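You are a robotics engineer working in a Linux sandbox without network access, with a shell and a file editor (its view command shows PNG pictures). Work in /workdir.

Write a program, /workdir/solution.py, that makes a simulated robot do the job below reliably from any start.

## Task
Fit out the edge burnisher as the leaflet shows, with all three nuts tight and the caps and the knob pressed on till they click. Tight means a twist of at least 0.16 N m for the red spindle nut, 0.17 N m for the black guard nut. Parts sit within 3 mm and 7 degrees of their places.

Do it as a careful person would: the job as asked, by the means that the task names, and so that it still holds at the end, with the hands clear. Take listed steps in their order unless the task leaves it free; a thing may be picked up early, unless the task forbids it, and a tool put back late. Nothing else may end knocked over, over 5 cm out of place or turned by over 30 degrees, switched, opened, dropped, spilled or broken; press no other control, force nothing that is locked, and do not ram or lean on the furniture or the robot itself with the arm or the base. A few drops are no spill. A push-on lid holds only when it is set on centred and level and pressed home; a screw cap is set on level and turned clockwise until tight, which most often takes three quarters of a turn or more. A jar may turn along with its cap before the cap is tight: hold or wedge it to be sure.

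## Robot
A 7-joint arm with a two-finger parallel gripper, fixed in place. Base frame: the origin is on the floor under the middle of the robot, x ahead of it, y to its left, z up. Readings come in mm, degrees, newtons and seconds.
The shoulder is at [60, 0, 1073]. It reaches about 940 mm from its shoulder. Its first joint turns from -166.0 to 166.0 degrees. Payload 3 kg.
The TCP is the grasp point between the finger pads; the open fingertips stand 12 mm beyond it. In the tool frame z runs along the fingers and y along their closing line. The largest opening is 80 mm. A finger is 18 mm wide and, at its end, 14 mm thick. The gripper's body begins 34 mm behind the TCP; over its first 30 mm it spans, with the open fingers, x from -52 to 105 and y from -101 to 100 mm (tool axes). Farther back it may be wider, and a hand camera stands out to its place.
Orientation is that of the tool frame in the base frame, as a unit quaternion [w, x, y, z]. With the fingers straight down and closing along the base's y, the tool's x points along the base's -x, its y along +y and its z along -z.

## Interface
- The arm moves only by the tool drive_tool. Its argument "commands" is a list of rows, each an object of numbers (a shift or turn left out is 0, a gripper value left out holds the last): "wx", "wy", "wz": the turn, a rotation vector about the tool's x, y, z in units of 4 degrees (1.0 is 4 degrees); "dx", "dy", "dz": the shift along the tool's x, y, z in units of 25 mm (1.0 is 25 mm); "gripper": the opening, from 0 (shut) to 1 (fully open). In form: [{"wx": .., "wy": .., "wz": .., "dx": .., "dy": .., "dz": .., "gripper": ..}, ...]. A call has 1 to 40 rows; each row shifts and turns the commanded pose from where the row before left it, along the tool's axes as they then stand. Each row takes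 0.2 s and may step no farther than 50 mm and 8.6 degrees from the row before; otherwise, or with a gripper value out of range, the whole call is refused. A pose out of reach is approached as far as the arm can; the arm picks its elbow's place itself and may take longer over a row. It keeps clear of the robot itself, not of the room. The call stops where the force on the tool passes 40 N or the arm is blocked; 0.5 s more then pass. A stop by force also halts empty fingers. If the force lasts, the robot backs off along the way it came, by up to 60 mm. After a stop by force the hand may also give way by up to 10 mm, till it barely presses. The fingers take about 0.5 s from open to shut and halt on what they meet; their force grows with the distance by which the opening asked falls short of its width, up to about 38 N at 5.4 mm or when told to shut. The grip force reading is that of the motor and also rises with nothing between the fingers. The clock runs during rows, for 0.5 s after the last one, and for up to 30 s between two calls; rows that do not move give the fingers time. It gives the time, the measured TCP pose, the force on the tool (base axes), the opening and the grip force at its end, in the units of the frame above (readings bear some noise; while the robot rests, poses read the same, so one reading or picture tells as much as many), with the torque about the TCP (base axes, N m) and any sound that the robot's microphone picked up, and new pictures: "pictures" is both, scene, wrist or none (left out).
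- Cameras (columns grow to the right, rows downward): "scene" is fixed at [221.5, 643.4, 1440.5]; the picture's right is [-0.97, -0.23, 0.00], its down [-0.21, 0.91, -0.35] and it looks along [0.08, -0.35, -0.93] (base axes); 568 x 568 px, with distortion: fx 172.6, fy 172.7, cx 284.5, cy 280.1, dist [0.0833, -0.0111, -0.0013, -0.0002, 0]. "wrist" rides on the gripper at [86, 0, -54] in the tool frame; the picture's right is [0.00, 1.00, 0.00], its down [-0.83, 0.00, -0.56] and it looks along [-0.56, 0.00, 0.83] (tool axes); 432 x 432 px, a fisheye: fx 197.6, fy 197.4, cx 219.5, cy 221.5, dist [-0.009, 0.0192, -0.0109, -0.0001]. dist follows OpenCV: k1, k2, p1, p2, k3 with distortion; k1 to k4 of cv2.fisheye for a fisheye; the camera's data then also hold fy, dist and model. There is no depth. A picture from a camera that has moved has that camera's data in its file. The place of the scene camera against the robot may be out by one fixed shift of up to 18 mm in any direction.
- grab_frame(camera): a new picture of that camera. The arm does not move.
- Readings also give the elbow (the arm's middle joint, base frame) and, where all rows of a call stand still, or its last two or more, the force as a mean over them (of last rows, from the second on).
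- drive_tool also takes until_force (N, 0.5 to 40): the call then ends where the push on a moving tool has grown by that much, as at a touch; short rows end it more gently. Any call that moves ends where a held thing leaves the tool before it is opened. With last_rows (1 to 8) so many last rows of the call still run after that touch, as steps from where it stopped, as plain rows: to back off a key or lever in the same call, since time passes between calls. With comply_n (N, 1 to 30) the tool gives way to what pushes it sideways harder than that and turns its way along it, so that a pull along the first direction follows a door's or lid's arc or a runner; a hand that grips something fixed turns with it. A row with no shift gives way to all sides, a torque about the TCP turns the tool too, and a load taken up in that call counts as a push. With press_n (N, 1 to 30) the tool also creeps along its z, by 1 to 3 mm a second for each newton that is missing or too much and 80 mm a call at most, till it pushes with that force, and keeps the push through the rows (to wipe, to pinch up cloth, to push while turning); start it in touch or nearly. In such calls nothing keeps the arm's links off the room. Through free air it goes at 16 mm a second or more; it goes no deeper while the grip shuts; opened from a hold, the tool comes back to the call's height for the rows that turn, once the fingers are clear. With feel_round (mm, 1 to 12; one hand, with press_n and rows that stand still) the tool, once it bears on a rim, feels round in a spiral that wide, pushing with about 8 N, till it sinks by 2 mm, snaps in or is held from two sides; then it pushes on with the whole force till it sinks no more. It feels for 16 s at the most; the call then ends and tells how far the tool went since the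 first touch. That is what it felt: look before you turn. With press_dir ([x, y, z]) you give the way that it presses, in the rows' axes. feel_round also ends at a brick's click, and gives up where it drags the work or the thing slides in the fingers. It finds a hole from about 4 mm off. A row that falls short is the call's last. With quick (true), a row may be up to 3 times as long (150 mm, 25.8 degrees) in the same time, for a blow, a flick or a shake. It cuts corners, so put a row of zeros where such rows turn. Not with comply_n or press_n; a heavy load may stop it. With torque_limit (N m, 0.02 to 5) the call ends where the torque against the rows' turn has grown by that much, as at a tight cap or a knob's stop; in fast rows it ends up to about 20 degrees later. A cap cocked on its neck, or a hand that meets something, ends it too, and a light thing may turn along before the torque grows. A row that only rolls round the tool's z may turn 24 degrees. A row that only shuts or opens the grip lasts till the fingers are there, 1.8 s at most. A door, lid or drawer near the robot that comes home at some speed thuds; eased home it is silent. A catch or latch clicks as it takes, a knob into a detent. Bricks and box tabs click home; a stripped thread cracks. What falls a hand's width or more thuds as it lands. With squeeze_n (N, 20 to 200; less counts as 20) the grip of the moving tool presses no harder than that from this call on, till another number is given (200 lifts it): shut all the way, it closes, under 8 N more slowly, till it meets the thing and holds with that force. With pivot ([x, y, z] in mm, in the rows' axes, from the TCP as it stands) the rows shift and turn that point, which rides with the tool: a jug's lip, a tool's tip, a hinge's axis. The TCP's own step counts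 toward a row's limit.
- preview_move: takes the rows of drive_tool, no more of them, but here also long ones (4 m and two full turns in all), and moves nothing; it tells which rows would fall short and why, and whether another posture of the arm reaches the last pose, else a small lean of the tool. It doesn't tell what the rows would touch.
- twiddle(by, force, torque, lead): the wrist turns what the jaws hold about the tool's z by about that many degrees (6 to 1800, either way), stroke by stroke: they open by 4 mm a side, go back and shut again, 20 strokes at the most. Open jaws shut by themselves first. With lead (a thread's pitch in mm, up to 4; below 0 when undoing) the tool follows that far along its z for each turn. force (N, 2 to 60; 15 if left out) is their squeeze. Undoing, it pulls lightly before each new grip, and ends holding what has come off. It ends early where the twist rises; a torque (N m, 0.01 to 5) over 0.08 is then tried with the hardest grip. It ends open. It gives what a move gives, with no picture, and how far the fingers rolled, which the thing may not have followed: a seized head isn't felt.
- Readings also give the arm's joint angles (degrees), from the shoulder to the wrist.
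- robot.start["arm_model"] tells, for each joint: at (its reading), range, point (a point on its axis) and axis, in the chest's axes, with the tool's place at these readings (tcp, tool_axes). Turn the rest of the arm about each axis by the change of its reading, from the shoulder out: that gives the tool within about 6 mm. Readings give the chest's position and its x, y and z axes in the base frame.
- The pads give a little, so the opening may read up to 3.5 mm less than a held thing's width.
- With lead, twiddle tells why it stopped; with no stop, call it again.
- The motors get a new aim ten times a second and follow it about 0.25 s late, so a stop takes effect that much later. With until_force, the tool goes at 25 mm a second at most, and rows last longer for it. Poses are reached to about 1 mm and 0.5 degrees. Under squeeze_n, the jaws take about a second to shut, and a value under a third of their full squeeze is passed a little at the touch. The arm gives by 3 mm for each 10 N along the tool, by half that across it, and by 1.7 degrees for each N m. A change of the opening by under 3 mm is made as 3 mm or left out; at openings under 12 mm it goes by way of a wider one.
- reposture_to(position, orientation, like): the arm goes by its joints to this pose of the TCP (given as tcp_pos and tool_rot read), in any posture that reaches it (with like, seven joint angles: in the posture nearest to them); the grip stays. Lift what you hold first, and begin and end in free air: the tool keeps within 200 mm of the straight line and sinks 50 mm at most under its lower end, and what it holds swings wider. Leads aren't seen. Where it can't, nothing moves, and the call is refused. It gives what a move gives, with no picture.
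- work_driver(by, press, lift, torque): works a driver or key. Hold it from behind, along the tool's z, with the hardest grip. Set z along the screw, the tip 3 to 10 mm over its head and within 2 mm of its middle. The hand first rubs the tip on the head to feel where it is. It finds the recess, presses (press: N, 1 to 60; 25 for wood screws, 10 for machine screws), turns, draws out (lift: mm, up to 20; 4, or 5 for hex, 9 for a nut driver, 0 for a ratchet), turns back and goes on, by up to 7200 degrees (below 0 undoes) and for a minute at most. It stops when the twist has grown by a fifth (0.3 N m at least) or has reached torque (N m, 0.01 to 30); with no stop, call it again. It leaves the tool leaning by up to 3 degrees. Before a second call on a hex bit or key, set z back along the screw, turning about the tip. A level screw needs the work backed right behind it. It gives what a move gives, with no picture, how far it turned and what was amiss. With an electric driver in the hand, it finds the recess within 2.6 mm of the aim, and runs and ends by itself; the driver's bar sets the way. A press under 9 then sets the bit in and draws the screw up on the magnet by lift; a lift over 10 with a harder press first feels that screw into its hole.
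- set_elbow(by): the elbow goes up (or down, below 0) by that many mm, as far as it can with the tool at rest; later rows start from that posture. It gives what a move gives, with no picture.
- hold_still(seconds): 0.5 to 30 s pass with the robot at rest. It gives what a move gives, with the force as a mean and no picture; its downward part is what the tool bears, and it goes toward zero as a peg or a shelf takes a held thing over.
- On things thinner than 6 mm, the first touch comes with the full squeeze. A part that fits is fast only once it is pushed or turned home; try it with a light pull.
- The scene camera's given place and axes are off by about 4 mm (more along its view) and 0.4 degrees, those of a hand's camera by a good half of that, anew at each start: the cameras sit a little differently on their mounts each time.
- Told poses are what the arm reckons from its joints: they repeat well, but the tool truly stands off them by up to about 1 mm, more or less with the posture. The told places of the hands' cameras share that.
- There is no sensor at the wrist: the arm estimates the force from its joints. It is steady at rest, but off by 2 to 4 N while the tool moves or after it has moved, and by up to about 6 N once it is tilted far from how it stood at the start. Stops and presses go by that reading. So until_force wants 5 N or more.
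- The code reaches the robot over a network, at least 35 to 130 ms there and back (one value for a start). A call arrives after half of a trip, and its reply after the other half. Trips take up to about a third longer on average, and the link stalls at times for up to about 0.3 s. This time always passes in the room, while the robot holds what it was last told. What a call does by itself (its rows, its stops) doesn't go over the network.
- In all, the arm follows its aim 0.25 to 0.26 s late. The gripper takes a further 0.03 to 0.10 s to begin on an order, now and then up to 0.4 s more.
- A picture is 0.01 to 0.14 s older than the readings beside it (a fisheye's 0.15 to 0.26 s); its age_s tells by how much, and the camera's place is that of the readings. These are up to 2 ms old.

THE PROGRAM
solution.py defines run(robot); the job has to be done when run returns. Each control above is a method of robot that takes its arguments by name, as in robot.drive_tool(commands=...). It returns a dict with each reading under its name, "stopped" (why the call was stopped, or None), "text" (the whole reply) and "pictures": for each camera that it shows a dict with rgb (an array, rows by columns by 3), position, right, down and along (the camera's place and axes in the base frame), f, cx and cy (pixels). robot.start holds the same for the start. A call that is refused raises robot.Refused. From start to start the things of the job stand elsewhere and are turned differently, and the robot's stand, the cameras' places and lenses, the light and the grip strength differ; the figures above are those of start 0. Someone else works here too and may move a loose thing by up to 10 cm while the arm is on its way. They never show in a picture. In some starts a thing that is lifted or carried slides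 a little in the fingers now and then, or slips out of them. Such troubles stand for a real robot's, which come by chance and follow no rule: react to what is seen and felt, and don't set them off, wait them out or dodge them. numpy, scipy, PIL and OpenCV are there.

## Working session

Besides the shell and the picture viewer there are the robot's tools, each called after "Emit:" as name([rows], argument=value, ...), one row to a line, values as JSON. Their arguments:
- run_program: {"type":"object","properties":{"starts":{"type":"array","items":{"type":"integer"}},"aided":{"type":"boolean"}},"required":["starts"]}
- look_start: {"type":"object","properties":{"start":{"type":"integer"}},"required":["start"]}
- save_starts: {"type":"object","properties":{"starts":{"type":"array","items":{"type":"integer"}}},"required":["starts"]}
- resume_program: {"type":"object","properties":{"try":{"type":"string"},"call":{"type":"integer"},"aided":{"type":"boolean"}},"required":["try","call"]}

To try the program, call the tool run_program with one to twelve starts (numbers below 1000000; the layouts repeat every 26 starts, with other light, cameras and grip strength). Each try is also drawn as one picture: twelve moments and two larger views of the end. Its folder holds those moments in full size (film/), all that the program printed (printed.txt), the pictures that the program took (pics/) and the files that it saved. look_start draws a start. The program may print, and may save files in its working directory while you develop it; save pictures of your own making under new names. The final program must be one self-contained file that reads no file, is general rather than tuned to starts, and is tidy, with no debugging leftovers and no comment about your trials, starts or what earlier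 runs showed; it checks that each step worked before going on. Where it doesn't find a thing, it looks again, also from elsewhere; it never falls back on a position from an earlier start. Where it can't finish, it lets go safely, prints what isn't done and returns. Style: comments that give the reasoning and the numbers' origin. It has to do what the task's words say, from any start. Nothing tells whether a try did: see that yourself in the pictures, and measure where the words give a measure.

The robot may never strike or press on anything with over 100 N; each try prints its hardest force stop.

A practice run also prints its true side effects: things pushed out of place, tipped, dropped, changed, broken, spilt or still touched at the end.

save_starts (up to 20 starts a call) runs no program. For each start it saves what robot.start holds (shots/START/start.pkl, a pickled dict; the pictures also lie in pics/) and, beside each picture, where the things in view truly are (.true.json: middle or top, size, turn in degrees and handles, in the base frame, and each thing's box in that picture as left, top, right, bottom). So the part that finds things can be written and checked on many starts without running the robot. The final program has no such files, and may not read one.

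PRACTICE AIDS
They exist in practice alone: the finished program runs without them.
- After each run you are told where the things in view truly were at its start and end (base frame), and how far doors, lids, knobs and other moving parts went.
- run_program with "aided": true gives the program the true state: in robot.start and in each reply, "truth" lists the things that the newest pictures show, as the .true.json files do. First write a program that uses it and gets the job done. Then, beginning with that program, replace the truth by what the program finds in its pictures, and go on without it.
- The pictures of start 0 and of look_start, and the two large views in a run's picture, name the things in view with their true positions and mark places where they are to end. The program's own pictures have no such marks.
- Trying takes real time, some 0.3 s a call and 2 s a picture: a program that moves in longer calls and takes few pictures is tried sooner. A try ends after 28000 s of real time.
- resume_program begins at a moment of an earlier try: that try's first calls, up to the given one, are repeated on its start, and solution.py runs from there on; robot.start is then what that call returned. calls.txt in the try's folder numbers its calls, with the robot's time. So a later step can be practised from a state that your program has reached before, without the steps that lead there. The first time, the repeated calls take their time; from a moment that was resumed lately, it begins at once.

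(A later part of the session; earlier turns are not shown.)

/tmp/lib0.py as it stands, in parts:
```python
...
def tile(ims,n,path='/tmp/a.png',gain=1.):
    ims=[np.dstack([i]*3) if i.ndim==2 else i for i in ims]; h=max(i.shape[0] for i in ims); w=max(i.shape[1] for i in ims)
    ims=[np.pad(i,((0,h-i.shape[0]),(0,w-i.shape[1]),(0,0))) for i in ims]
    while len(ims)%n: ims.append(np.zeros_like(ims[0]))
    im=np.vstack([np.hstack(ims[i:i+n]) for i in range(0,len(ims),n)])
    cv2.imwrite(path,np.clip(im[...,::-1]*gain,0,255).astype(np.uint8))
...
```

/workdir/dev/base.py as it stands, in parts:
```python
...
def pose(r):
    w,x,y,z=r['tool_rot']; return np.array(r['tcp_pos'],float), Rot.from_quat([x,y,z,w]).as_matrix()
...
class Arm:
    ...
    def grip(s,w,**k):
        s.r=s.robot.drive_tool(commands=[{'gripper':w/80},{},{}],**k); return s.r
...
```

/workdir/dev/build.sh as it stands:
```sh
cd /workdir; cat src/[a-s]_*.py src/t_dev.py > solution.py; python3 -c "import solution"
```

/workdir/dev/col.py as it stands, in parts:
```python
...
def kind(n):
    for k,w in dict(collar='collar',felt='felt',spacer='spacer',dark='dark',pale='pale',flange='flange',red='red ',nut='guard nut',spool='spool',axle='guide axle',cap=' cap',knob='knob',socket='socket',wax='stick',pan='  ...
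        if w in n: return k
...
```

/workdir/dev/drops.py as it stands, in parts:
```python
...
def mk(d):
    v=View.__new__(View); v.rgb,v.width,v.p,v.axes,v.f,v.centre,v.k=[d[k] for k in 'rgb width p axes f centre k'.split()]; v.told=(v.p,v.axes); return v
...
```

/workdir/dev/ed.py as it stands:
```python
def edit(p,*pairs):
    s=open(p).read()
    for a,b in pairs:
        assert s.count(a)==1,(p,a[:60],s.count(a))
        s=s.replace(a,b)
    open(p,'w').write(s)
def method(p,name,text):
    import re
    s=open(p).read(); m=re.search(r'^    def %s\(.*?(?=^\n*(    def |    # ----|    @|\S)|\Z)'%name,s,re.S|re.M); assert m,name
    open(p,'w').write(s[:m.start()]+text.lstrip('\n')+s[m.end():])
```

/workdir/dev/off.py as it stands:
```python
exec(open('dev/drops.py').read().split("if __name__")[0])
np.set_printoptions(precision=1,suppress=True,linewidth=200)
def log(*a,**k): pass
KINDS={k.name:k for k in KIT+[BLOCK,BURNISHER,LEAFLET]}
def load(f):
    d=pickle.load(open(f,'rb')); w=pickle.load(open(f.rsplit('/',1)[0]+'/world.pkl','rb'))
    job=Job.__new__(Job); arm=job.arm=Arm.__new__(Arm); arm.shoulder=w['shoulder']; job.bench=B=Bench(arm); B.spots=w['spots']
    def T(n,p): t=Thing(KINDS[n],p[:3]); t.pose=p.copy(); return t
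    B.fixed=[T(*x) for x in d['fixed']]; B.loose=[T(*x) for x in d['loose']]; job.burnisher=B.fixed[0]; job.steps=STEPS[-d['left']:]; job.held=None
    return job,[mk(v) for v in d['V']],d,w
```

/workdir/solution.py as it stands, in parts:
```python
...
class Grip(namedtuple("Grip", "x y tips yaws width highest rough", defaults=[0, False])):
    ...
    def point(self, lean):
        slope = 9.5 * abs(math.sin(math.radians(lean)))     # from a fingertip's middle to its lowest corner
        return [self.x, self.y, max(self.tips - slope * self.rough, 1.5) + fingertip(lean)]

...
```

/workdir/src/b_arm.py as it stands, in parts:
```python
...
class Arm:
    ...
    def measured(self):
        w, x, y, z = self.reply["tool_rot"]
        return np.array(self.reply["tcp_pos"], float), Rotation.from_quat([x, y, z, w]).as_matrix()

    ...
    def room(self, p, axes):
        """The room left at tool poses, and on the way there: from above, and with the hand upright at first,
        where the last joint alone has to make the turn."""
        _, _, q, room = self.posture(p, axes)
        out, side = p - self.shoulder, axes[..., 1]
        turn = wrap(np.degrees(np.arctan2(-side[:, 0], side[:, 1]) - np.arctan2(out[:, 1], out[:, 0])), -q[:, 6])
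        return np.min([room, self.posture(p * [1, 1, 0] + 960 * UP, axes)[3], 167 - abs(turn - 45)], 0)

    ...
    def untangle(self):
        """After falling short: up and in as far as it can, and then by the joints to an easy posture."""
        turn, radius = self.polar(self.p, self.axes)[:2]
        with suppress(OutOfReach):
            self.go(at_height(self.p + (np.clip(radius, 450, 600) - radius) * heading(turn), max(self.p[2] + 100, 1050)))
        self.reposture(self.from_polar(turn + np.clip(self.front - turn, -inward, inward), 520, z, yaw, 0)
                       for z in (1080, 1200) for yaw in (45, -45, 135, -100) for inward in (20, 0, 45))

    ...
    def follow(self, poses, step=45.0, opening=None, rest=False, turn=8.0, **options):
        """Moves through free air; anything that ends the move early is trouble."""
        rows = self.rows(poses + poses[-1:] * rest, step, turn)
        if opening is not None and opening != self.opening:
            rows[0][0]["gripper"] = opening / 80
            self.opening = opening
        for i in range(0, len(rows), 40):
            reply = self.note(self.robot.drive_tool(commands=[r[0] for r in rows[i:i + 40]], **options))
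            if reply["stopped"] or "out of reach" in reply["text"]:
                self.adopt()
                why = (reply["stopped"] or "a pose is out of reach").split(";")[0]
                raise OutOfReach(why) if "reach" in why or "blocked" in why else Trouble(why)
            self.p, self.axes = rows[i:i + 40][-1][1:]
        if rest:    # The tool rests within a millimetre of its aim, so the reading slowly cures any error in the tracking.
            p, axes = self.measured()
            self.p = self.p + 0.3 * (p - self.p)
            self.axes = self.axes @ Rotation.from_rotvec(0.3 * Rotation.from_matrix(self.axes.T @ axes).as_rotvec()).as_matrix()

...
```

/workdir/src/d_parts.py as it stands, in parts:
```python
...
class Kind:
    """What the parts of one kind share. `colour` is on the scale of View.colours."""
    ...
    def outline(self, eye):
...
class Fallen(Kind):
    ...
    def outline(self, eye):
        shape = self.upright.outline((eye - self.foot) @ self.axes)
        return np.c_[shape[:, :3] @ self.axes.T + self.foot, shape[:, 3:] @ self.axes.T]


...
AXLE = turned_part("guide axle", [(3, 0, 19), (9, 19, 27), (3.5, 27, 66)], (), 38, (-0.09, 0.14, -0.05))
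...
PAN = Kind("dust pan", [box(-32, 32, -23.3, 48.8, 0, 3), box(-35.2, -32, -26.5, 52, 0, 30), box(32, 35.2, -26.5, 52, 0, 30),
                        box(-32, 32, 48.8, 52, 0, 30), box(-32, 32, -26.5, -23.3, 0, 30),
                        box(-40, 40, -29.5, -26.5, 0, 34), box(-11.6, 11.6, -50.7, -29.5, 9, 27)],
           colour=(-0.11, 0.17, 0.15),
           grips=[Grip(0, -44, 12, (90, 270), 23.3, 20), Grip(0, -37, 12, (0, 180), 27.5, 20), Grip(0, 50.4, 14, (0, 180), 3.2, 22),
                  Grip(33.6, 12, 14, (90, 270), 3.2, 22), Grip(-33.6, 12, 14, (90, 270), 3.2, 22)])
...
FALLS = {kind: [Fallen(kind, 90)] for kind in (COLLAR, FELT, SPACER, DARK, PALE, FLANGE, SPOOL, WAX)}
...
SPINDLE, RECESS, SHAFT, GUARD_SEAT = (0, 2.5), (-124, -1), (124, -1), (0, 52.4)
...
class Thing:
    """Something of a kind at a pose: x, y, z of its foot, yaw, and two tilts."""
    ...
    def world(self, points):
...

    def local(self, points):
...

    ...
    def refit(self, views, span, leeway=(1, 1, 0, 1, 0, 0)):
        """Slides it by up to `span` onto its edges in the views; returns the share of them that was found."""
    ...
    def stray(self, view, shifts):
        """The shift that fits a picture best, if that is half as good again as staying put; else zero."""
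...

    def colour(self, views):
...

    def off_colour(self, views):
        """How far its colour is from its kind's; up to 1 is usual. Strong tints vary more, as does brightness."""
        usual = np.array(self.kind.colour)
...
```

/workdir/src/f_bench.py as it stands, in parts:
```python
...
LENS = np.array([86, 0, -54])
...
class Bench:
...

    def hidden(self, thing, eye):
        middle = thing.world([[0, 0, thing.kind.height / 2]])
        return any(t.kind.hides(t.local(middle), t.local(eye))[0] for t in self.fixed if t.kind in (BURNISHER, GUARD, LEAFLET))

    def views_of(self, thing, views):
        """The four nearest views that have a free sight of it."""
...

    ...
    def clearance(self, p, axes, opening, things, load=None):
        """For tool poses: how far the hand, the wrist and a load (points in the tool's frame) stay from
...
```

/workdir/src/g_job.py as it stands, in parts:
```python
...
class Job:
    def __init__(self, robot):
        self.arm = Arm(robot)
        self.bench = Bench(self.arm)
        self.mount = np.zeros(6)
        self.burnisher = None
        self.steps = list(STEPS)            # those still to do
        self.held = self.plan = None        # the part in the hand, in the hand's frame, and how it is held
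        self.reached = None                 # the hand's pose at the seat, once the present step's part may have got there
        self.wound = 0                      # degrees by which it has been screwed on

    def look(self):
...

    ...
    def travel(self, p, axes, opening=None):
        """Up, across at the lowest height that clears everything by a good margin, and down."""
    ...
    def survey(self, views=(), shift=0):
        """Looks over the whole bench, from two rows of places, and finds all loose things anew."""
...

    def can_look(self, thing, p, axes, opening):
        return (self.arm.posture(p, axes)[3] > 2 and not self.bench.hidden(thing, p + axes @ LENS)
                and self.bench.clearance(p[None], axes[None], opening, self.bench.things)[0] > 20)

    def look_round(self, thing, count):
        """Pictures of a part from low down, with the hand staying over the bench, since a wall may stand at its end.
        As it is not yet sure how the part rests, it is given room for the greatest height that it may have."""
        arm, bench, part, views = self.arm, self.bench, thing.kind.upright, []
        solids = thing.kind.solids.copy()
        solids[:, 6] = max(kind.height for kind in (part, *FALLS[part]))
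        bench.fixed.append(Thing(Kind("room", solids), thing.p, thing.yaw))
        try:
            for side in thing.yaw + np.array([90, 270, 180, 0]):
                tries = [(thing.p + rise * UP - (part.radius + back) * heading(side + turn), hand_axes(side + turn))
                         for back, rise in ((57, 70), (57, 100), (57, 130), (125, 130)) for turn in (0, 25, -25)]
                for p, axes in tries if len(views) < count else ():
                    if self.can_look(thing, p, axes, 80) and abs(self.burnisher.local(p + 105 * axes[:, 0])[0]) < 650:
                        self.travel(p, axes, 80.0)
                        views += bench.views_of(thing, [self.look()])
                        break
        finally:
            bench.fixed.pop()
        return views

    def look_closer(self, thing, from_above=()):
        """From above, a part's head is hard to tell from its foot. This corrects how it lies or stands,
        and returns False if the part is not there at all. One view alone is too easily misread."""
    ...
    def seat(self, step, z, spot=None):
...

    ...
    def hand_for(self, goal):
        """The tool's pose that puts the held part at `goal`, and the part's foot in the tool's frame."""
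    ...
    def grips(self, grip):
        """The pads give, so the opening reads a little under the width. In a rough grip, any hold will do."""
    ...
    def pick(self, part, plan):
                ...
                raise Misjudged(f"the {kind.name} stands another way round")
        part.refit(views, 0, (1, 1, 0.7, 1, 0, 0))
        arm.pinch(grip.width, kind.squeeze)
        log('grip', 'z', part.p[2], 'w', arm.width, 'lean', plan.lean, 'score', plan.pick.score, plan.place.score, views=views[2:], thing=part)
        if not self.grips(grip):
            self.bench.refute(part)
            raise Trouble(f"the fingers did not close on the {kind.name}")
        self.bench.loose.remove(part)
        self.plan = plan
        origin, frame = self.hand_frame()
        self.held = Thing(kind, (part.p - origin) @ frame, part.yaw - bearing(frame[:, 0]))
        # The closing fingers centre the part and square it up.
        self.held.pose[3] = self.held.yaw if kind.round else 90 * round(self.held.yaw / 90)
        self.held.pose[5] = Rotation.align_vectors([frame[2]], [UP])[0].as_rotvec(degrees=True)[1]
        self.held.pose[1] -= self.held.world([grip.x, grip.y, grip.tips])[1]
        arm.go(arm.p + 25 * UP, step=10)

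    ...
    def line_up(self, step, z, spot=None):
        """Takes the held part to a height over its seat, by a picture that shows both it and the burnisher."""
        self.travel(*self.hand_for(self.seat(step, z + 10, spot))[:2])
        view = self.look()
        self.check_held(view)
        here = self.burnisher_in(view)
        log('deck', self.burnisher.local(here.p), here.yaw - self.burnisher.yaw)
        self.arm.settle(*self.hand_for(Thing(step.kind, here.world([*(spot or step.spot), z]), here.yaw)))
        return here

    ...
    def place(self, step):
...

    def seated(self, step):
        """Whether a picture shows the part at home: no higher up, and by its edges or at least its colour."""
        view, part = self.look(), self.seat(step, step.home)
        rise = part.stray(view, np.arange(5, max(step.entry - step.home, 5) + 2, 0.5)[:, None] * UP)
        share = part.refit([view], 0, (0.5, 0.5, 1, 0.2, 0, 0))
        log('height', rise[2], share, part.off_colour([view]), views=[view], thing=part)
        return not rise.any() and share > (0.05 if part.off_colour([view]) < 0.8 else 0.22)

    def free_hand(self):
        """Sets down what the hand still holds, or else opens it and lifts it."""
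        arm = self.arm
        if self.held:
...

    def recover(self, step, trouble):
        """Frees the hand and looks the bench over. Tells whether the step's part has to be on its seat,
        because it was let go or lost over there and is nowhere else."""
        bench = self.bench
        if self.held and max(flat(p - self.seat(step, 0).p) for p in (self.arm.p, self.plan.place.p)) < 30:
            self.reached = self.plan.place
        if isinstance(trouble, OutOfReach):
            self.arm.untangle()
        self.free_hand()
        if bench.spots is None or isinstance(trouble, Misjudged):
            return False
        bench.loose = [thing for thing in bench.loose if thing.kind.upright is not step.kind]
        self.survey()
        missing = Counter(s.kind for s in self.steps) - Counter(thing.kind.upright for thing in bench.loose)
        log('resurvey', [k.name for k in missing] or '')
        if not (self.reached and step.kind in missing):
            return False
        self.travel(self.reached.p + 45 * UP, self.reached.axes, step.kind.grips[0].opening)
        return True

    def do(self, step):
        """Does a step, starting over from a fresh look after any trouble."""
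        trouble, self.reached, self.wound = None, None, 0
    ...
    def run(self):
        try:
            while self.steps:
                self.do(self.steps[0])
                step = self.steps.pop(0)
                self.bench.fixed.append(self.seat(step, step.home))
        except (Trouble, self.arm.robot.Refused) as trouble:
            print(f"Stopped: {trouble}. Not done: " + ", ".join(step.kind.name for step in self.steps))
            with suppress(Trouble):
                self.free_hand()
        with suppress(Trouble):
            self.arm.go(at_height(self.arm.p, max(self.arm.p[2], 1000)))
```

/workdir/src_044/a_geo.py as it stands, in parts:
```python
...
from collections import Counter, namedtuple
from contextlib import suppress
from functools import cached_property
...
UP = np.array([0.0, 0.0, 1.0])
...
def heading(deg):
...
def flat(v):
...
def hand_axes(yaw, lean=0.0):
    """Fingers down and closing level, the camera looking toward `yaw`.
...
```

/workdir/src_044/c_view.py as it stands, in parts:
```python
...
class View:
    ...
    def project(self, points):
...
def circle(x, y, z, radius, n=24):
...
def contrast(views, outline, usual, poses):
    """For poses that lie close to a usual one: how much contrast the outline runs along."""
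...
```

View /workdir/runs/048_start88/film.png

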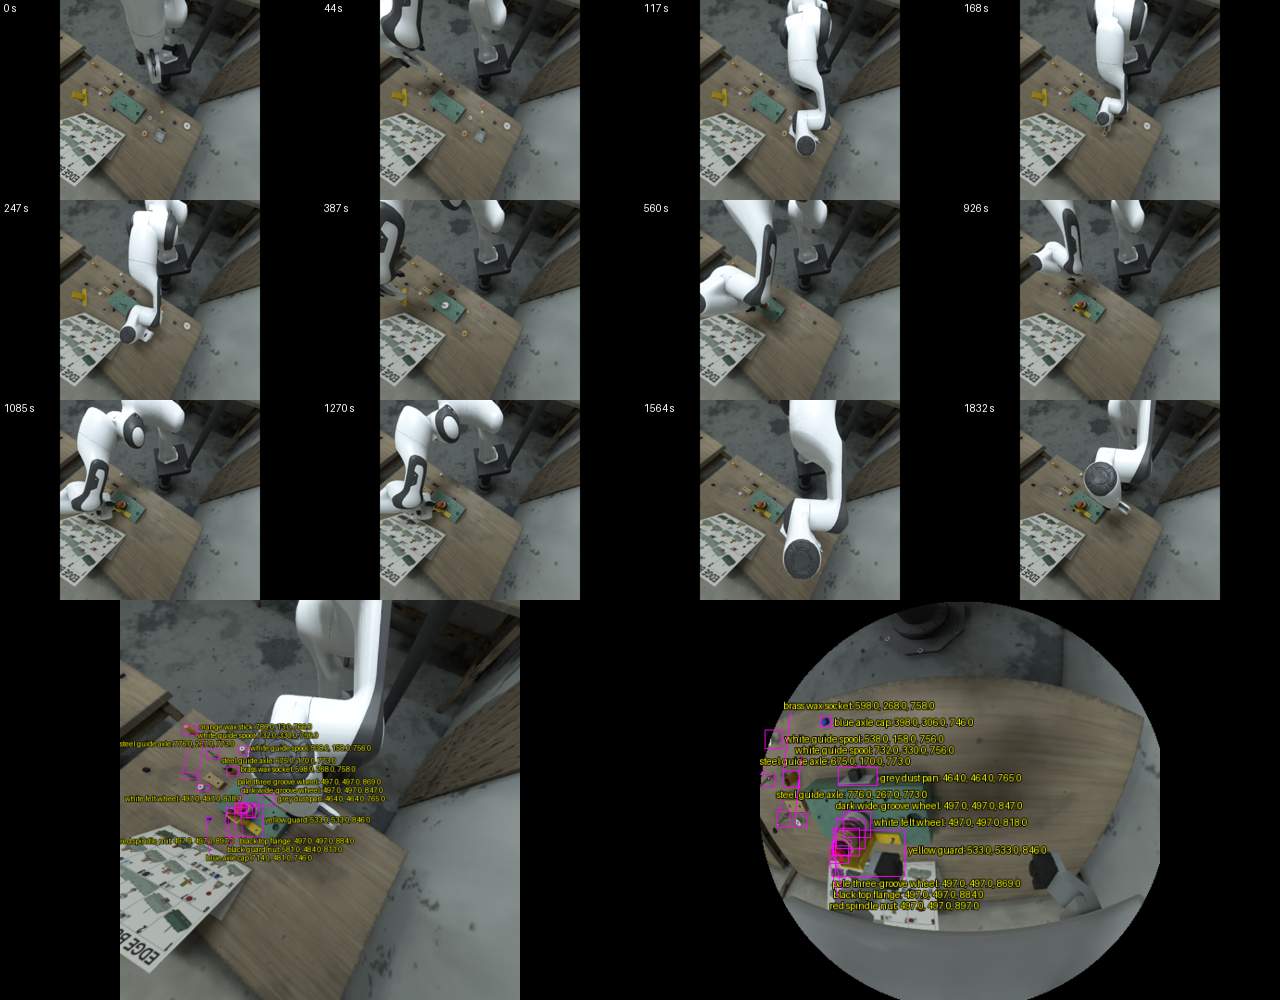

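```bash
cd /workdir; cp -r src src_048; cat > /tmp/e.py <<'E'
exec(open('dev/ed.py').read())
edit('src/a_geo.py',("from contextlib import suppress","from contextlib import contextmanager, suppress"))
edit('src/b_arm.py',("""        if rest:    # The tool rests within a millimetre of its aim, so the reading slowly cures any error in the tracking.
            p, axes = self.measured()
            self.p = self.p + 0.3 * (p - self.p)
""","""        if rest:    # The tool rests within a millimetre of its aim, so the reading cures errors in the tracking, as a push leaves.
            p, axes = self.measured()
            self.p = p + (self.p - p) / max(1.4, np.linalg.norm(self.p - p))
"""))
edit('src/f_bench.py',("""    def hidden(self""","""    @contextmanager
    def keeping_off(self, things):
        \"\"\"For a while, counts on things that may or may not be there.\"\"\"
        self.fixed += things
        try:
            yield
        finally:
            self.fixed = [thing for thing in self.fixed if thing not in things]

    def hidden(self"""))
G='src/g_job.py'
method(G,'can_look','''
    def can_look(self, thing, p, axes, opening):
        return (self.arm.room(p[None], axes[None])[0] > 2 and not self.bench.hidden(thing, p + axes @ LENS)
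                and self.bench.clearance(p[None], axes[None], opening, self.bench.things)[0] > 20)
''')
method(G,'look_round','''
    def look_round(self, thing, count):
        """Pictures of a part from low down, with the hand staying over the bench, since a wall may stand at its end.
        As it is not yet sure how the part rests, it is given room for the greatest height that it may have."""
        bench, part, views = self.bench, thing.kind.upright, []
        solids = thing.kind.solids.copy()
        solids[:, 6] = max(kind.height for kind in (part, *FALLS[part]))
        with bench.keeping_off([Thing(Kind("room", solids), thing.p, thing.yaw)]):
            for side in thing.yaw + np.array([90, 270, 180, 0]):
                tries = [(thing.p + rise * UP - (part.radius + back) * heading(side + turn), hand_axes(side + turn))
                         for back, rise in ((57, 70), (57, 100), (57, 130), (125, 130)) for turn in (0, 25, -25)]
                for p, axes in tries if len(views) < count else ():
                    if self.can_look(thing, p, axes, 80) and abs(self.burnisher.local(p + 105 * axes[:, 0])[0]) < 650:
                        try:
                            self.travel(p, axes, 80.0)
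                            views += bench.views_of(thing, [self.look()])
                        except OutOfReach:
                            log('TROUBLE looking round')
                            self.arm.untangle()
                        break
        return views
''')
method(G,'seated','''
    def seated(self, step):
        """Whether a picture shows the part at home: no higher up, and by its edges or at least its colour.
        On the spindle and in the recess, what lies under a part looks much like it, so the colour has to be closer."""
        view, part = self.look(), self.seat(step, step.home)
        rise = part.stray(view, np.arange(5, max(step.entry - step.home, 5) + 2, 0.5)[:, None] * UP)
        share = part.refit([view], 0, (0.5, 0.5, 1, 0.2, 0, 0))
        log('height', rise[2], share, part.off_colour([view]), views=[view], thing=part)
        least, tolerance = (0.05, 0.8) if step.spot in (SPINDLE, RECESS) else (0.1, 1.8)
        return not rise.any() and share > (least if part.off_colour([view]) < tolerance else 0.22)
''')
method(G,'recover','''
    def recover(self, step, trouble):
        """Frees the hand and looks the bench over. Tells whether the step's part has to be on its seat,
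        because it was let go or lost over there and is nowhere else, or is plain to see on it."""
        bench = self.bench
        if self.held and max(flat(p - self.seat(step, 0).p) for p in (self.arm.p, self.plan.place.p)) < 30:
            self.reached = self.plan.place
        if isinstance(trouble, OutOfReach):
            self.arm.untangle()
        self.free_hand()
        if bench.spots is None or isinstance(trouble, Misjudged):
            return False
        bench.loose = [thing for thing in bench.loose if thing.kind.upright is not step.kind]
        with bench.keeping_off([self.seat(step, z) for z in (step.home, step.entry) if self.reached]):
            self.survey()
            missing = Counter(s.kind for s in self.steps) - Counter(thing.kind.upright for thing in bench.loose)
            log('resurvey', [k.name for k in missing] or '')
            if not (self.reached and (step.kind in missing or step.spot not in (SPINDLE, RECESS))):
                return False
            self.travel(self.reached.p + 45 * UP, self.reached.axes, step.kind.grips[0].opening)
        return step.kind in missing or self.seated(step)
''')
E
python3 /tmp/e.py; sh dev/build.sh; sed -n 1,40p dev/drops.py | cut -c1-220
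cat > dev/t_slide.py <<'E'
exec(open('dev/off.py').read())
import re
part=int(sys.argv[1])
for f in sorted(glob.glob('runs/04[3-8]_start*/log.txt'))[part::2]:
    for l in open(f):
        m=re.search(r'(p\d+) check (SLID)? w (\S+) ERR \[(.*)\]',l)
        if not m: continue
        e=np.array(m[4].split(),float)
        d=pickle.load(open(f[:-7]+m[1]+'.pkl','rb')); k=KINDS[d['kind']]
        if k is PAN: continue
        v=mk(d); t=Thing(k,[0,0,0]); t.pose=d['pose'].copy()
        far=k.height-k.grips[0].tips
        sh=np.r_[0,np.arange(-max(far,12),-1,0.5)]
        sc=contrast([v],k.outline,t.pose,t.pose+np.outer(sh,[0,0,1,0,0,0]))
        s=sh[sc.argmax()]; r=sc.max()/max(sc[0],1e-6)
        if (r>1.2 and s<-4) or (abs(e[2])>3 and np.linalg.norm(e)<60) or m[2]: print(f[5:-8],m[1],k.name,m[2],'w',m[3],'true',e,'found',s,round(r,2),flush=True)
E
(dev/py dev/t_slide.py 0 > /tmp/o0 & dev/py dev/t_slide.py 1 > /tmp/o1; wait); cat /tmp/o0 /tmp/o1
```

```text
exec(open('dev/lib.py').read())
def mk(d):
    v=View.__new__(View); v.rgb,v.width,v.p,v.axes,v.f,v.centre,v.k=[d[k] for k in 'rgb width p axes f centre k'.split()]; v.told=(v.p,v.axes); return v
if __name__=='__main__':
    ims=[]
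    for f in sorted(glob.glob('runs/037_*/close*.pkl')):
        d=pickle.load(open(f,'rb')); t=d['truth']
        if not any(w in t[0] for w in sys.argv[1:]) or abs(t[1][2]-740-t[3][2]/2)<1.2: continue
        for v in d['V'][:3]:
            r=max(t[3])/2+2; im=crop(mk(v),np.array(t[1])+r*np.array([[1,0,0],[-1,0,0],[0,1,0],[0,-1,0]]),120,4,False).copy()
            cv2.putText(im,f[14:16]+':'+f[-6:-4]+' '+str(round(t[1][2]-740)),(2,10),0,.35,(255,255,0)); ims.append(im)
    tile(ims,12)
048_start69 p072 guide axle None w 7.80 true [ 0.5  0.4 -0.7] found -15.0 1.21
048_start69 p077 guide axle SLID w 6.70 true [ 0.1  0.3 18.8] found -11.0 1.27
048_start69 p078 guide axle None w 6.70 true [ 1.  -1.9 16.8] found -13.5 1.39
048_start69 p083 guide axle None w 8.00 true [-0.2  0.1 -0.2] found -16.5 1.31
048_start85 p057 guide axle None w 6.80 true [ 0.5  0.9 23.8] found -26.5 1.67
048_start85 p058 guide axle None w 6.80 true [ 0.7  0.9 21.8] found -24.0 1.72
048_start88 p044 spindle nut SLID w 28.50 true [-0.1 -0.   0.7] found 0.0 1.0
048_start92 p056 guard nut SLID w 23.60 true [-115.3  -17.    87.5] found 0.0 1.0
048_start68 p101 guide axle None w 6.80 true [-8.6  7.7 17.1] found -28.0 1.01
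048_start68 p102 guide axle None w 6.80 true [-12.4  12.6  12.7] found -20.0 1.37
048_start89 p062 guide axle None w 8.10 true [ 0.9 -0.   0. ] found -15.5 1.25
048_start89 p067 guide axle None w 7.90 true [-0.2  0.1  0. ] found -14.0 1.29
048_start91 p036 pale wheel SLID w 45.50 true [ 0.1 -0.4 -2.9] found 0.0 1.0
```

```bash
cd /workdir; cat > /tmp/v.py <<'E'
exec(open('dev/off.py').read())
ims=[]
for s,n in ((69,72),(69,77),(69,78),(85,57),(68,101),(68,102),(89,62),(69,83)):
    d=pickle.load(open(f'runs/048_start{s}/p{n:03d}.pkl','rb')); v=mk(d); t=Thing(AXLE,[0,0,0]); t.pose=d['pose']; print(t.pose)
    im=cv2.resize(v.rgb[130:300,170:270],None,fx=3,fy=3,interpolation=cv2.INTER_CUBIC)
    for q in v.project(t.world(AXLE.outline(t.local(v.p))[:,:3])): cv2.circle(im,tuple(np.round((q-[170,130]+.5)*3).astype(int).tolist()),1,(255,0,0),-1)
    ims.append(im)
tile(ims,4)
E
dev/py /tmp/v.py
```

```text
[  1.   -0.3 -50.4 -90.2   0.   -0.1]
[   0.5    0.3  -58.3 -170.     0.     0. ]
[   0.3    0.5  -58.4 -170.    -0.    -0.1]
[  -0.4    0.2  -50.1 -110.    -0.1    0.2]
[   0.5   -0.8  -50.3 -129.9   -0.    -0.1]
[   0.5   -0.7  -50.1 -129.9    0.     0. ]
[ -0.7  -0.3 -49.3 -90.    0.    0.1]
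[   0.3   -0.2  -50.2 -150.     0.     0.2]
```

View /tmp/a.png

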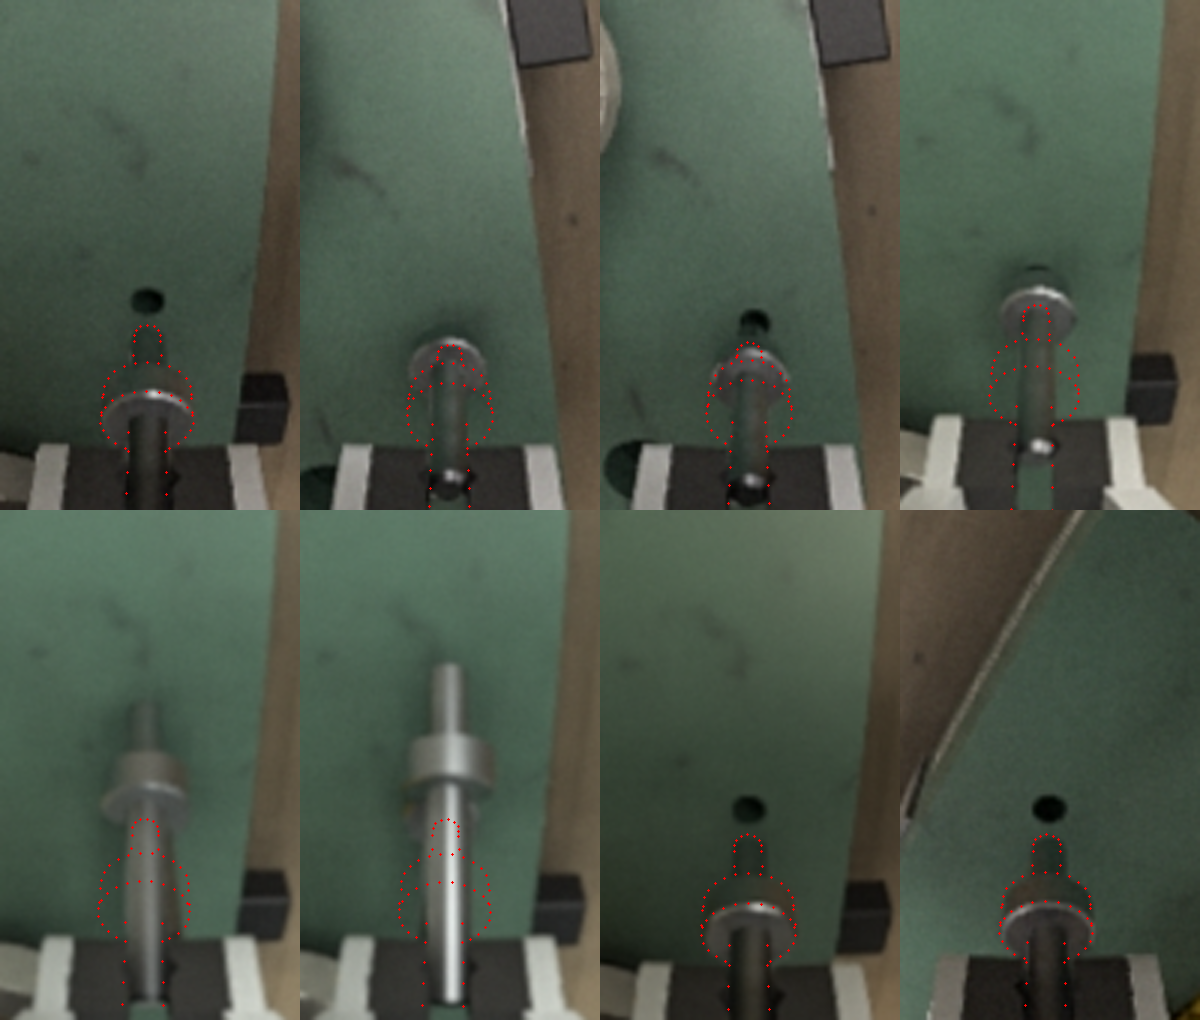

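```bash
cd /workdir; cat > /tmp/h.py <<'E'
import glob,re,collections,numpy as np
D=collections.defaultdict(list)
for f in sorted(glob.glob('runs/0[34]*_start*/log.txt')):
    k=None;w=None
    for l in open(f):
        m=re.search(r' look (.*) share',l)
        if m: k=m[1]
        m=re.search(r' grip .* w (\S+)',l)
        if m: w=float(m[1])
        m=re.search(r'(p\d+) (check|held|carried) (SLID)?.* w (\S+)( ERR \[(.*)\])?',l)
        if m and w: D[k].append((round(float(m[4])-w,1),w,m[3],m[6],f[5:-8]+':'+m[1]))
for k,v in D.items():
    a=np.array([x[0] for x in v]); 
    print(k,len(v),np.percentile(a,[0,5,50,95,100]).round(2), 'w',np.percentile([x[1] for x in v],[0,5,50,95,100]).round(1))
    for x in v:
        if abs(x[0])>0.45 or x[2]: print('    ',x)
E
python3 /tmp/h.py
```

```text
dust pan 91 [-0.1  0.   0.   0.   0. ] w [23.2 23.3 23.5 23.7 23.8]
drive collar 74 [-0.4  0.   0.   0.   0. ] w [34.8 34.9 35.1 35.5 35.5]
felt wheel 74 [-0.7 -0.2  0.   0.   0. ] w [54.3 54.5 54.9 55.4 55.5]
     (-0.7, 55.1, None, '0.2 -0.3 0.2', '043_start60:p029')
spacer 74 [-0.6  -0.34  0.    0.    0.  ] w [22.  22.2 22.8 23.1 23.3]
     (-0.5, 23.0, None, '-0 -0.2 1', '033_start32:p030')
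     (-0.6, 22.7, None, '-0.1 -0.9 0.9', '033_start33:p018')
dark wheel 74 [-0.2  0.   0.   0.   0. ] w [53.  53.1 53.6 54.  54.1]
pale wheel 73 [-0.4  -0.14  0.    0.    0.  ] w [44.7 45.  45.3 46.  46.1]
     (0.0, 45.5, 'SLID', '0.1 -0.4 -2.9', '048_start91:p036')
top flange 72 [-0.2  0.   0.   0.   0. ] w [30.6 30.7 30.9 31.1 31.2]
spindle nut 73 [-0.4 -0.2  0.   0.   0. ] w [28.2 28.4 29.  29.2 29.3]
     (-0.4, 28.9, 'SLID', '-0.1 -0 0.7', '048_start88:p044')
guard 74 [0. 0. 0. 0. 0.] w [53.8 53.9 54.  54.1 54.1]
guard nut 140 [-0.6 -0.2  0.   0.   0. ] w [23.4 23.5 23.8 24.2 24.2]
     (-0.6, 24.1, None, None, '033_start33:p053')
     (-0.6, 24.1, None, None, '036_start33:p058')
     (-0.6, 24.1, None, None, '039_start33:p068')
     (-0.2, 23.7, 'SLID', None, '048_start69:p067')
     (0.0, 23.6, 'SLID', '-115.3 -17 87.5', '048_start92:p056')
guide axle 133 [-1.3 -0.3  0.   0.   0. ] w [7.  7.8 7.9 8.1 8.2]
     (-1.2, 8.0, None, '-8.6 7.7 17.1', '048_start68:p101')
     (-1.2, 8.0, None, '-12.4 12.6 12.7', '048_start68:p102')
     (-1.3, 8.0, 'SLID', '0.1 0.3 18.8', '048_start69:p077')
     (-1.3, 8.0, None, '1 -1.9 16.8', '048_start69:p078')
     (-1.0, 7.8, None, '0.5 0.9 23.8', '048_start85:p057')
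     (-1.0, 7.8, None, '0.7 0.9 21.8', '048_start85:p058')
guide spool 122 [-0.4  -0.09  0.    0.    0.  ] w [24.2 24.4 25.2 25.9 26. ]
axle cap 124 [-0.4  0.   0.   0.   0.2] w [14.6 14.7 15.  15.2 15.5]
speed knob 60 [-0.8 -0.   0.   0.   0. ] w [26.5 26.6 26.9 27.2 27.4]
     (-0.8, 27.4, None, None, '039_start42:p112')
wax socket 58 [-0.2  0.   0.   0.   0. ] w [27.  27.  27.5 28.  28.1]
wax stick 59 [-0.6 -0.3  0.   0.   0. ] w [19.8 19.8 20.  20.2 20.5]
     (-0.6, 20.1, None, '-0.9 0.6 0.2', '044_start56:p102')
```

```bash
cd /workdir; cat > /tmp/e.py <<'E'
exec(open('dev/ed.py').read())
G='src/g_job.py'
edit(G,('''both it and the burnisher."""
''','''both it and the burnisher."""
        if step.kind is AXLE:
            # A slipping axle may catch by its very end between the fingertips, 24 mm lower. They then shut 1 mm more.
            width = self.arm.width
            self.travel(*self.hand_for(self.seat(step, z + 35))[:2])
            self.held.pose[2] -= 24.5 * (self.arm.width < width - 0.7)
'''),
('''        except (Trouble, self.arm.robot.Refused) as trouble:
''','''        except Exception as trouble:        # whatever it is, the hand has to let go safely
            log('GAVEUP', traceback.format_exc())
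'''))
E
python3 /tmp/e.py; sh dev/build.sh; grep -B3 -A3 "c76[3-6]" runs/048_start69/log.txt | cut -c1-160; sed -n 762,767p runs/048_start69/calls.txt; sed -n 592,597p runs/048_start85/calls.txt; grep -l "w 7.00" runs/0[34]*/log.txt | xargs grep -A2 "grip.*w 7.00" | cut -c1-200
```

```text
1613 c753  == guide axle
1618 c756 p074 look guide axle share 0.38 colour 0.34 moved [0.41 -0.52 0 0 0 0] ERR [0.2 -0.5 0]
1623 c760 p075 near 0.35 0.29 ERR [0.2 -0.5 0]
1627 c763 p076 grip z 740.29 w 8.00 lean 12 score 18.50 18.50 ERR [0.2 0.1 0.3]
1628 c765  NEW steel guide axle [409 446 939] [18 18 67] tcp [802 242 817]
1632 c766  NEW steel guide axle [410 446 819] [18 18 67] tcp [410 445 982]
1634 c767 p077 check SLID w 6.70 ERR [0.1 0.3 18.8]
1634 c767  deck [-0.98 -0.12 0.11] 0.00
1636 c769  aim [-0.13 0.17 2.59]
762 1625.5 s grab_frame
763 1626.9 s drive_tool
764 1628.0 s drive_tool
765 1632.2 s drive_tool
766 1634.2 s drive_tool
767 1634.2 s grab_frame
592 1324.3 s drive_tool
593 1325.5 s drive_tool
594 1328.8 s drive_tool
595 1330.3 s drive_tool
596 1330.4 s grab_frame
597 1331.3 s drive_tool
runs/038_start31/log.txt:804 c448 p038 grip 0.40 z 739.93 w 7.00 lean 38 score 10.16 18.50 ERR [-88 -5.5 -23.6]
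runs/038_start31/log.txt-819 c454  set True [28.71 638.27 739.95]
runs/038_start31/log.txt-832 c461 p039 look guide axle share 0.50 colour 0.97 moved [0.1 0.13 0 -0.73 0 0] ERR [-593.2 140.4 -23.5]
--
runs/039_start54/log.txt:1568 c728 p069 grip 0.47 z 739.58 w 7.00 lean 46 score 17.44 18.50 ERR [1.6 -0.3 -0.4]
runs/039_start54/log.txt-1569 c730  NEW steel guide axle [459 27 968] [18 18 67] tcp [306 96 819]
runs/039_start54/log.txt-1576 c733  NEW steel guide axle [455 26 847] [18 18 67] tcp [459 25 1001]
--
runs/047_start80/log.txt:4283 c1866 p149 grip 0.40 z 739.61 w 7.00 lean 46 score 17.45 18.50 ERR [0.7 0.8 -0.4]
runs/047_start80/log.txt-4284 c1868  NEW steel guide axle [459 26 967] [18 18 67] tcp [307 95 819]
runs/047_start80/log.txt-4290 c1869  NEW steel guide axle [456 26 847] [18 18 67] tcp [460 24 988]
```

```bash
cd /workdir; cat > /tmp/e.py <<'E'
exec(open('dev/ed.py').read())
G='src/g_job.py'
edit(G,('''            width = self.arm.width
''',''),
('''            self.held.pose[2] -= 24.5 * (self.arm.width < width - 0.7)
''','''            if self.arm.width < self.gripped - 0.7:
                self.held.pose[2] = -self.plan.grip.point(self.plan.lean)[2] - 24
'''),
('''        self.plan = plan
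''','''        self.plan, self.gripped = plan, arm.width
'''),
('''        self.reached = None   ''','''        self.gripped = 0.0                  # the opening when the fingers had just closed on it
        self.reached = None   '''))
E
python3 /tmp/e.py; sh dev/build.sh; python3 -c "import ast;ast.parse(open('solution.py').read())"
```

```text
(no output)
```

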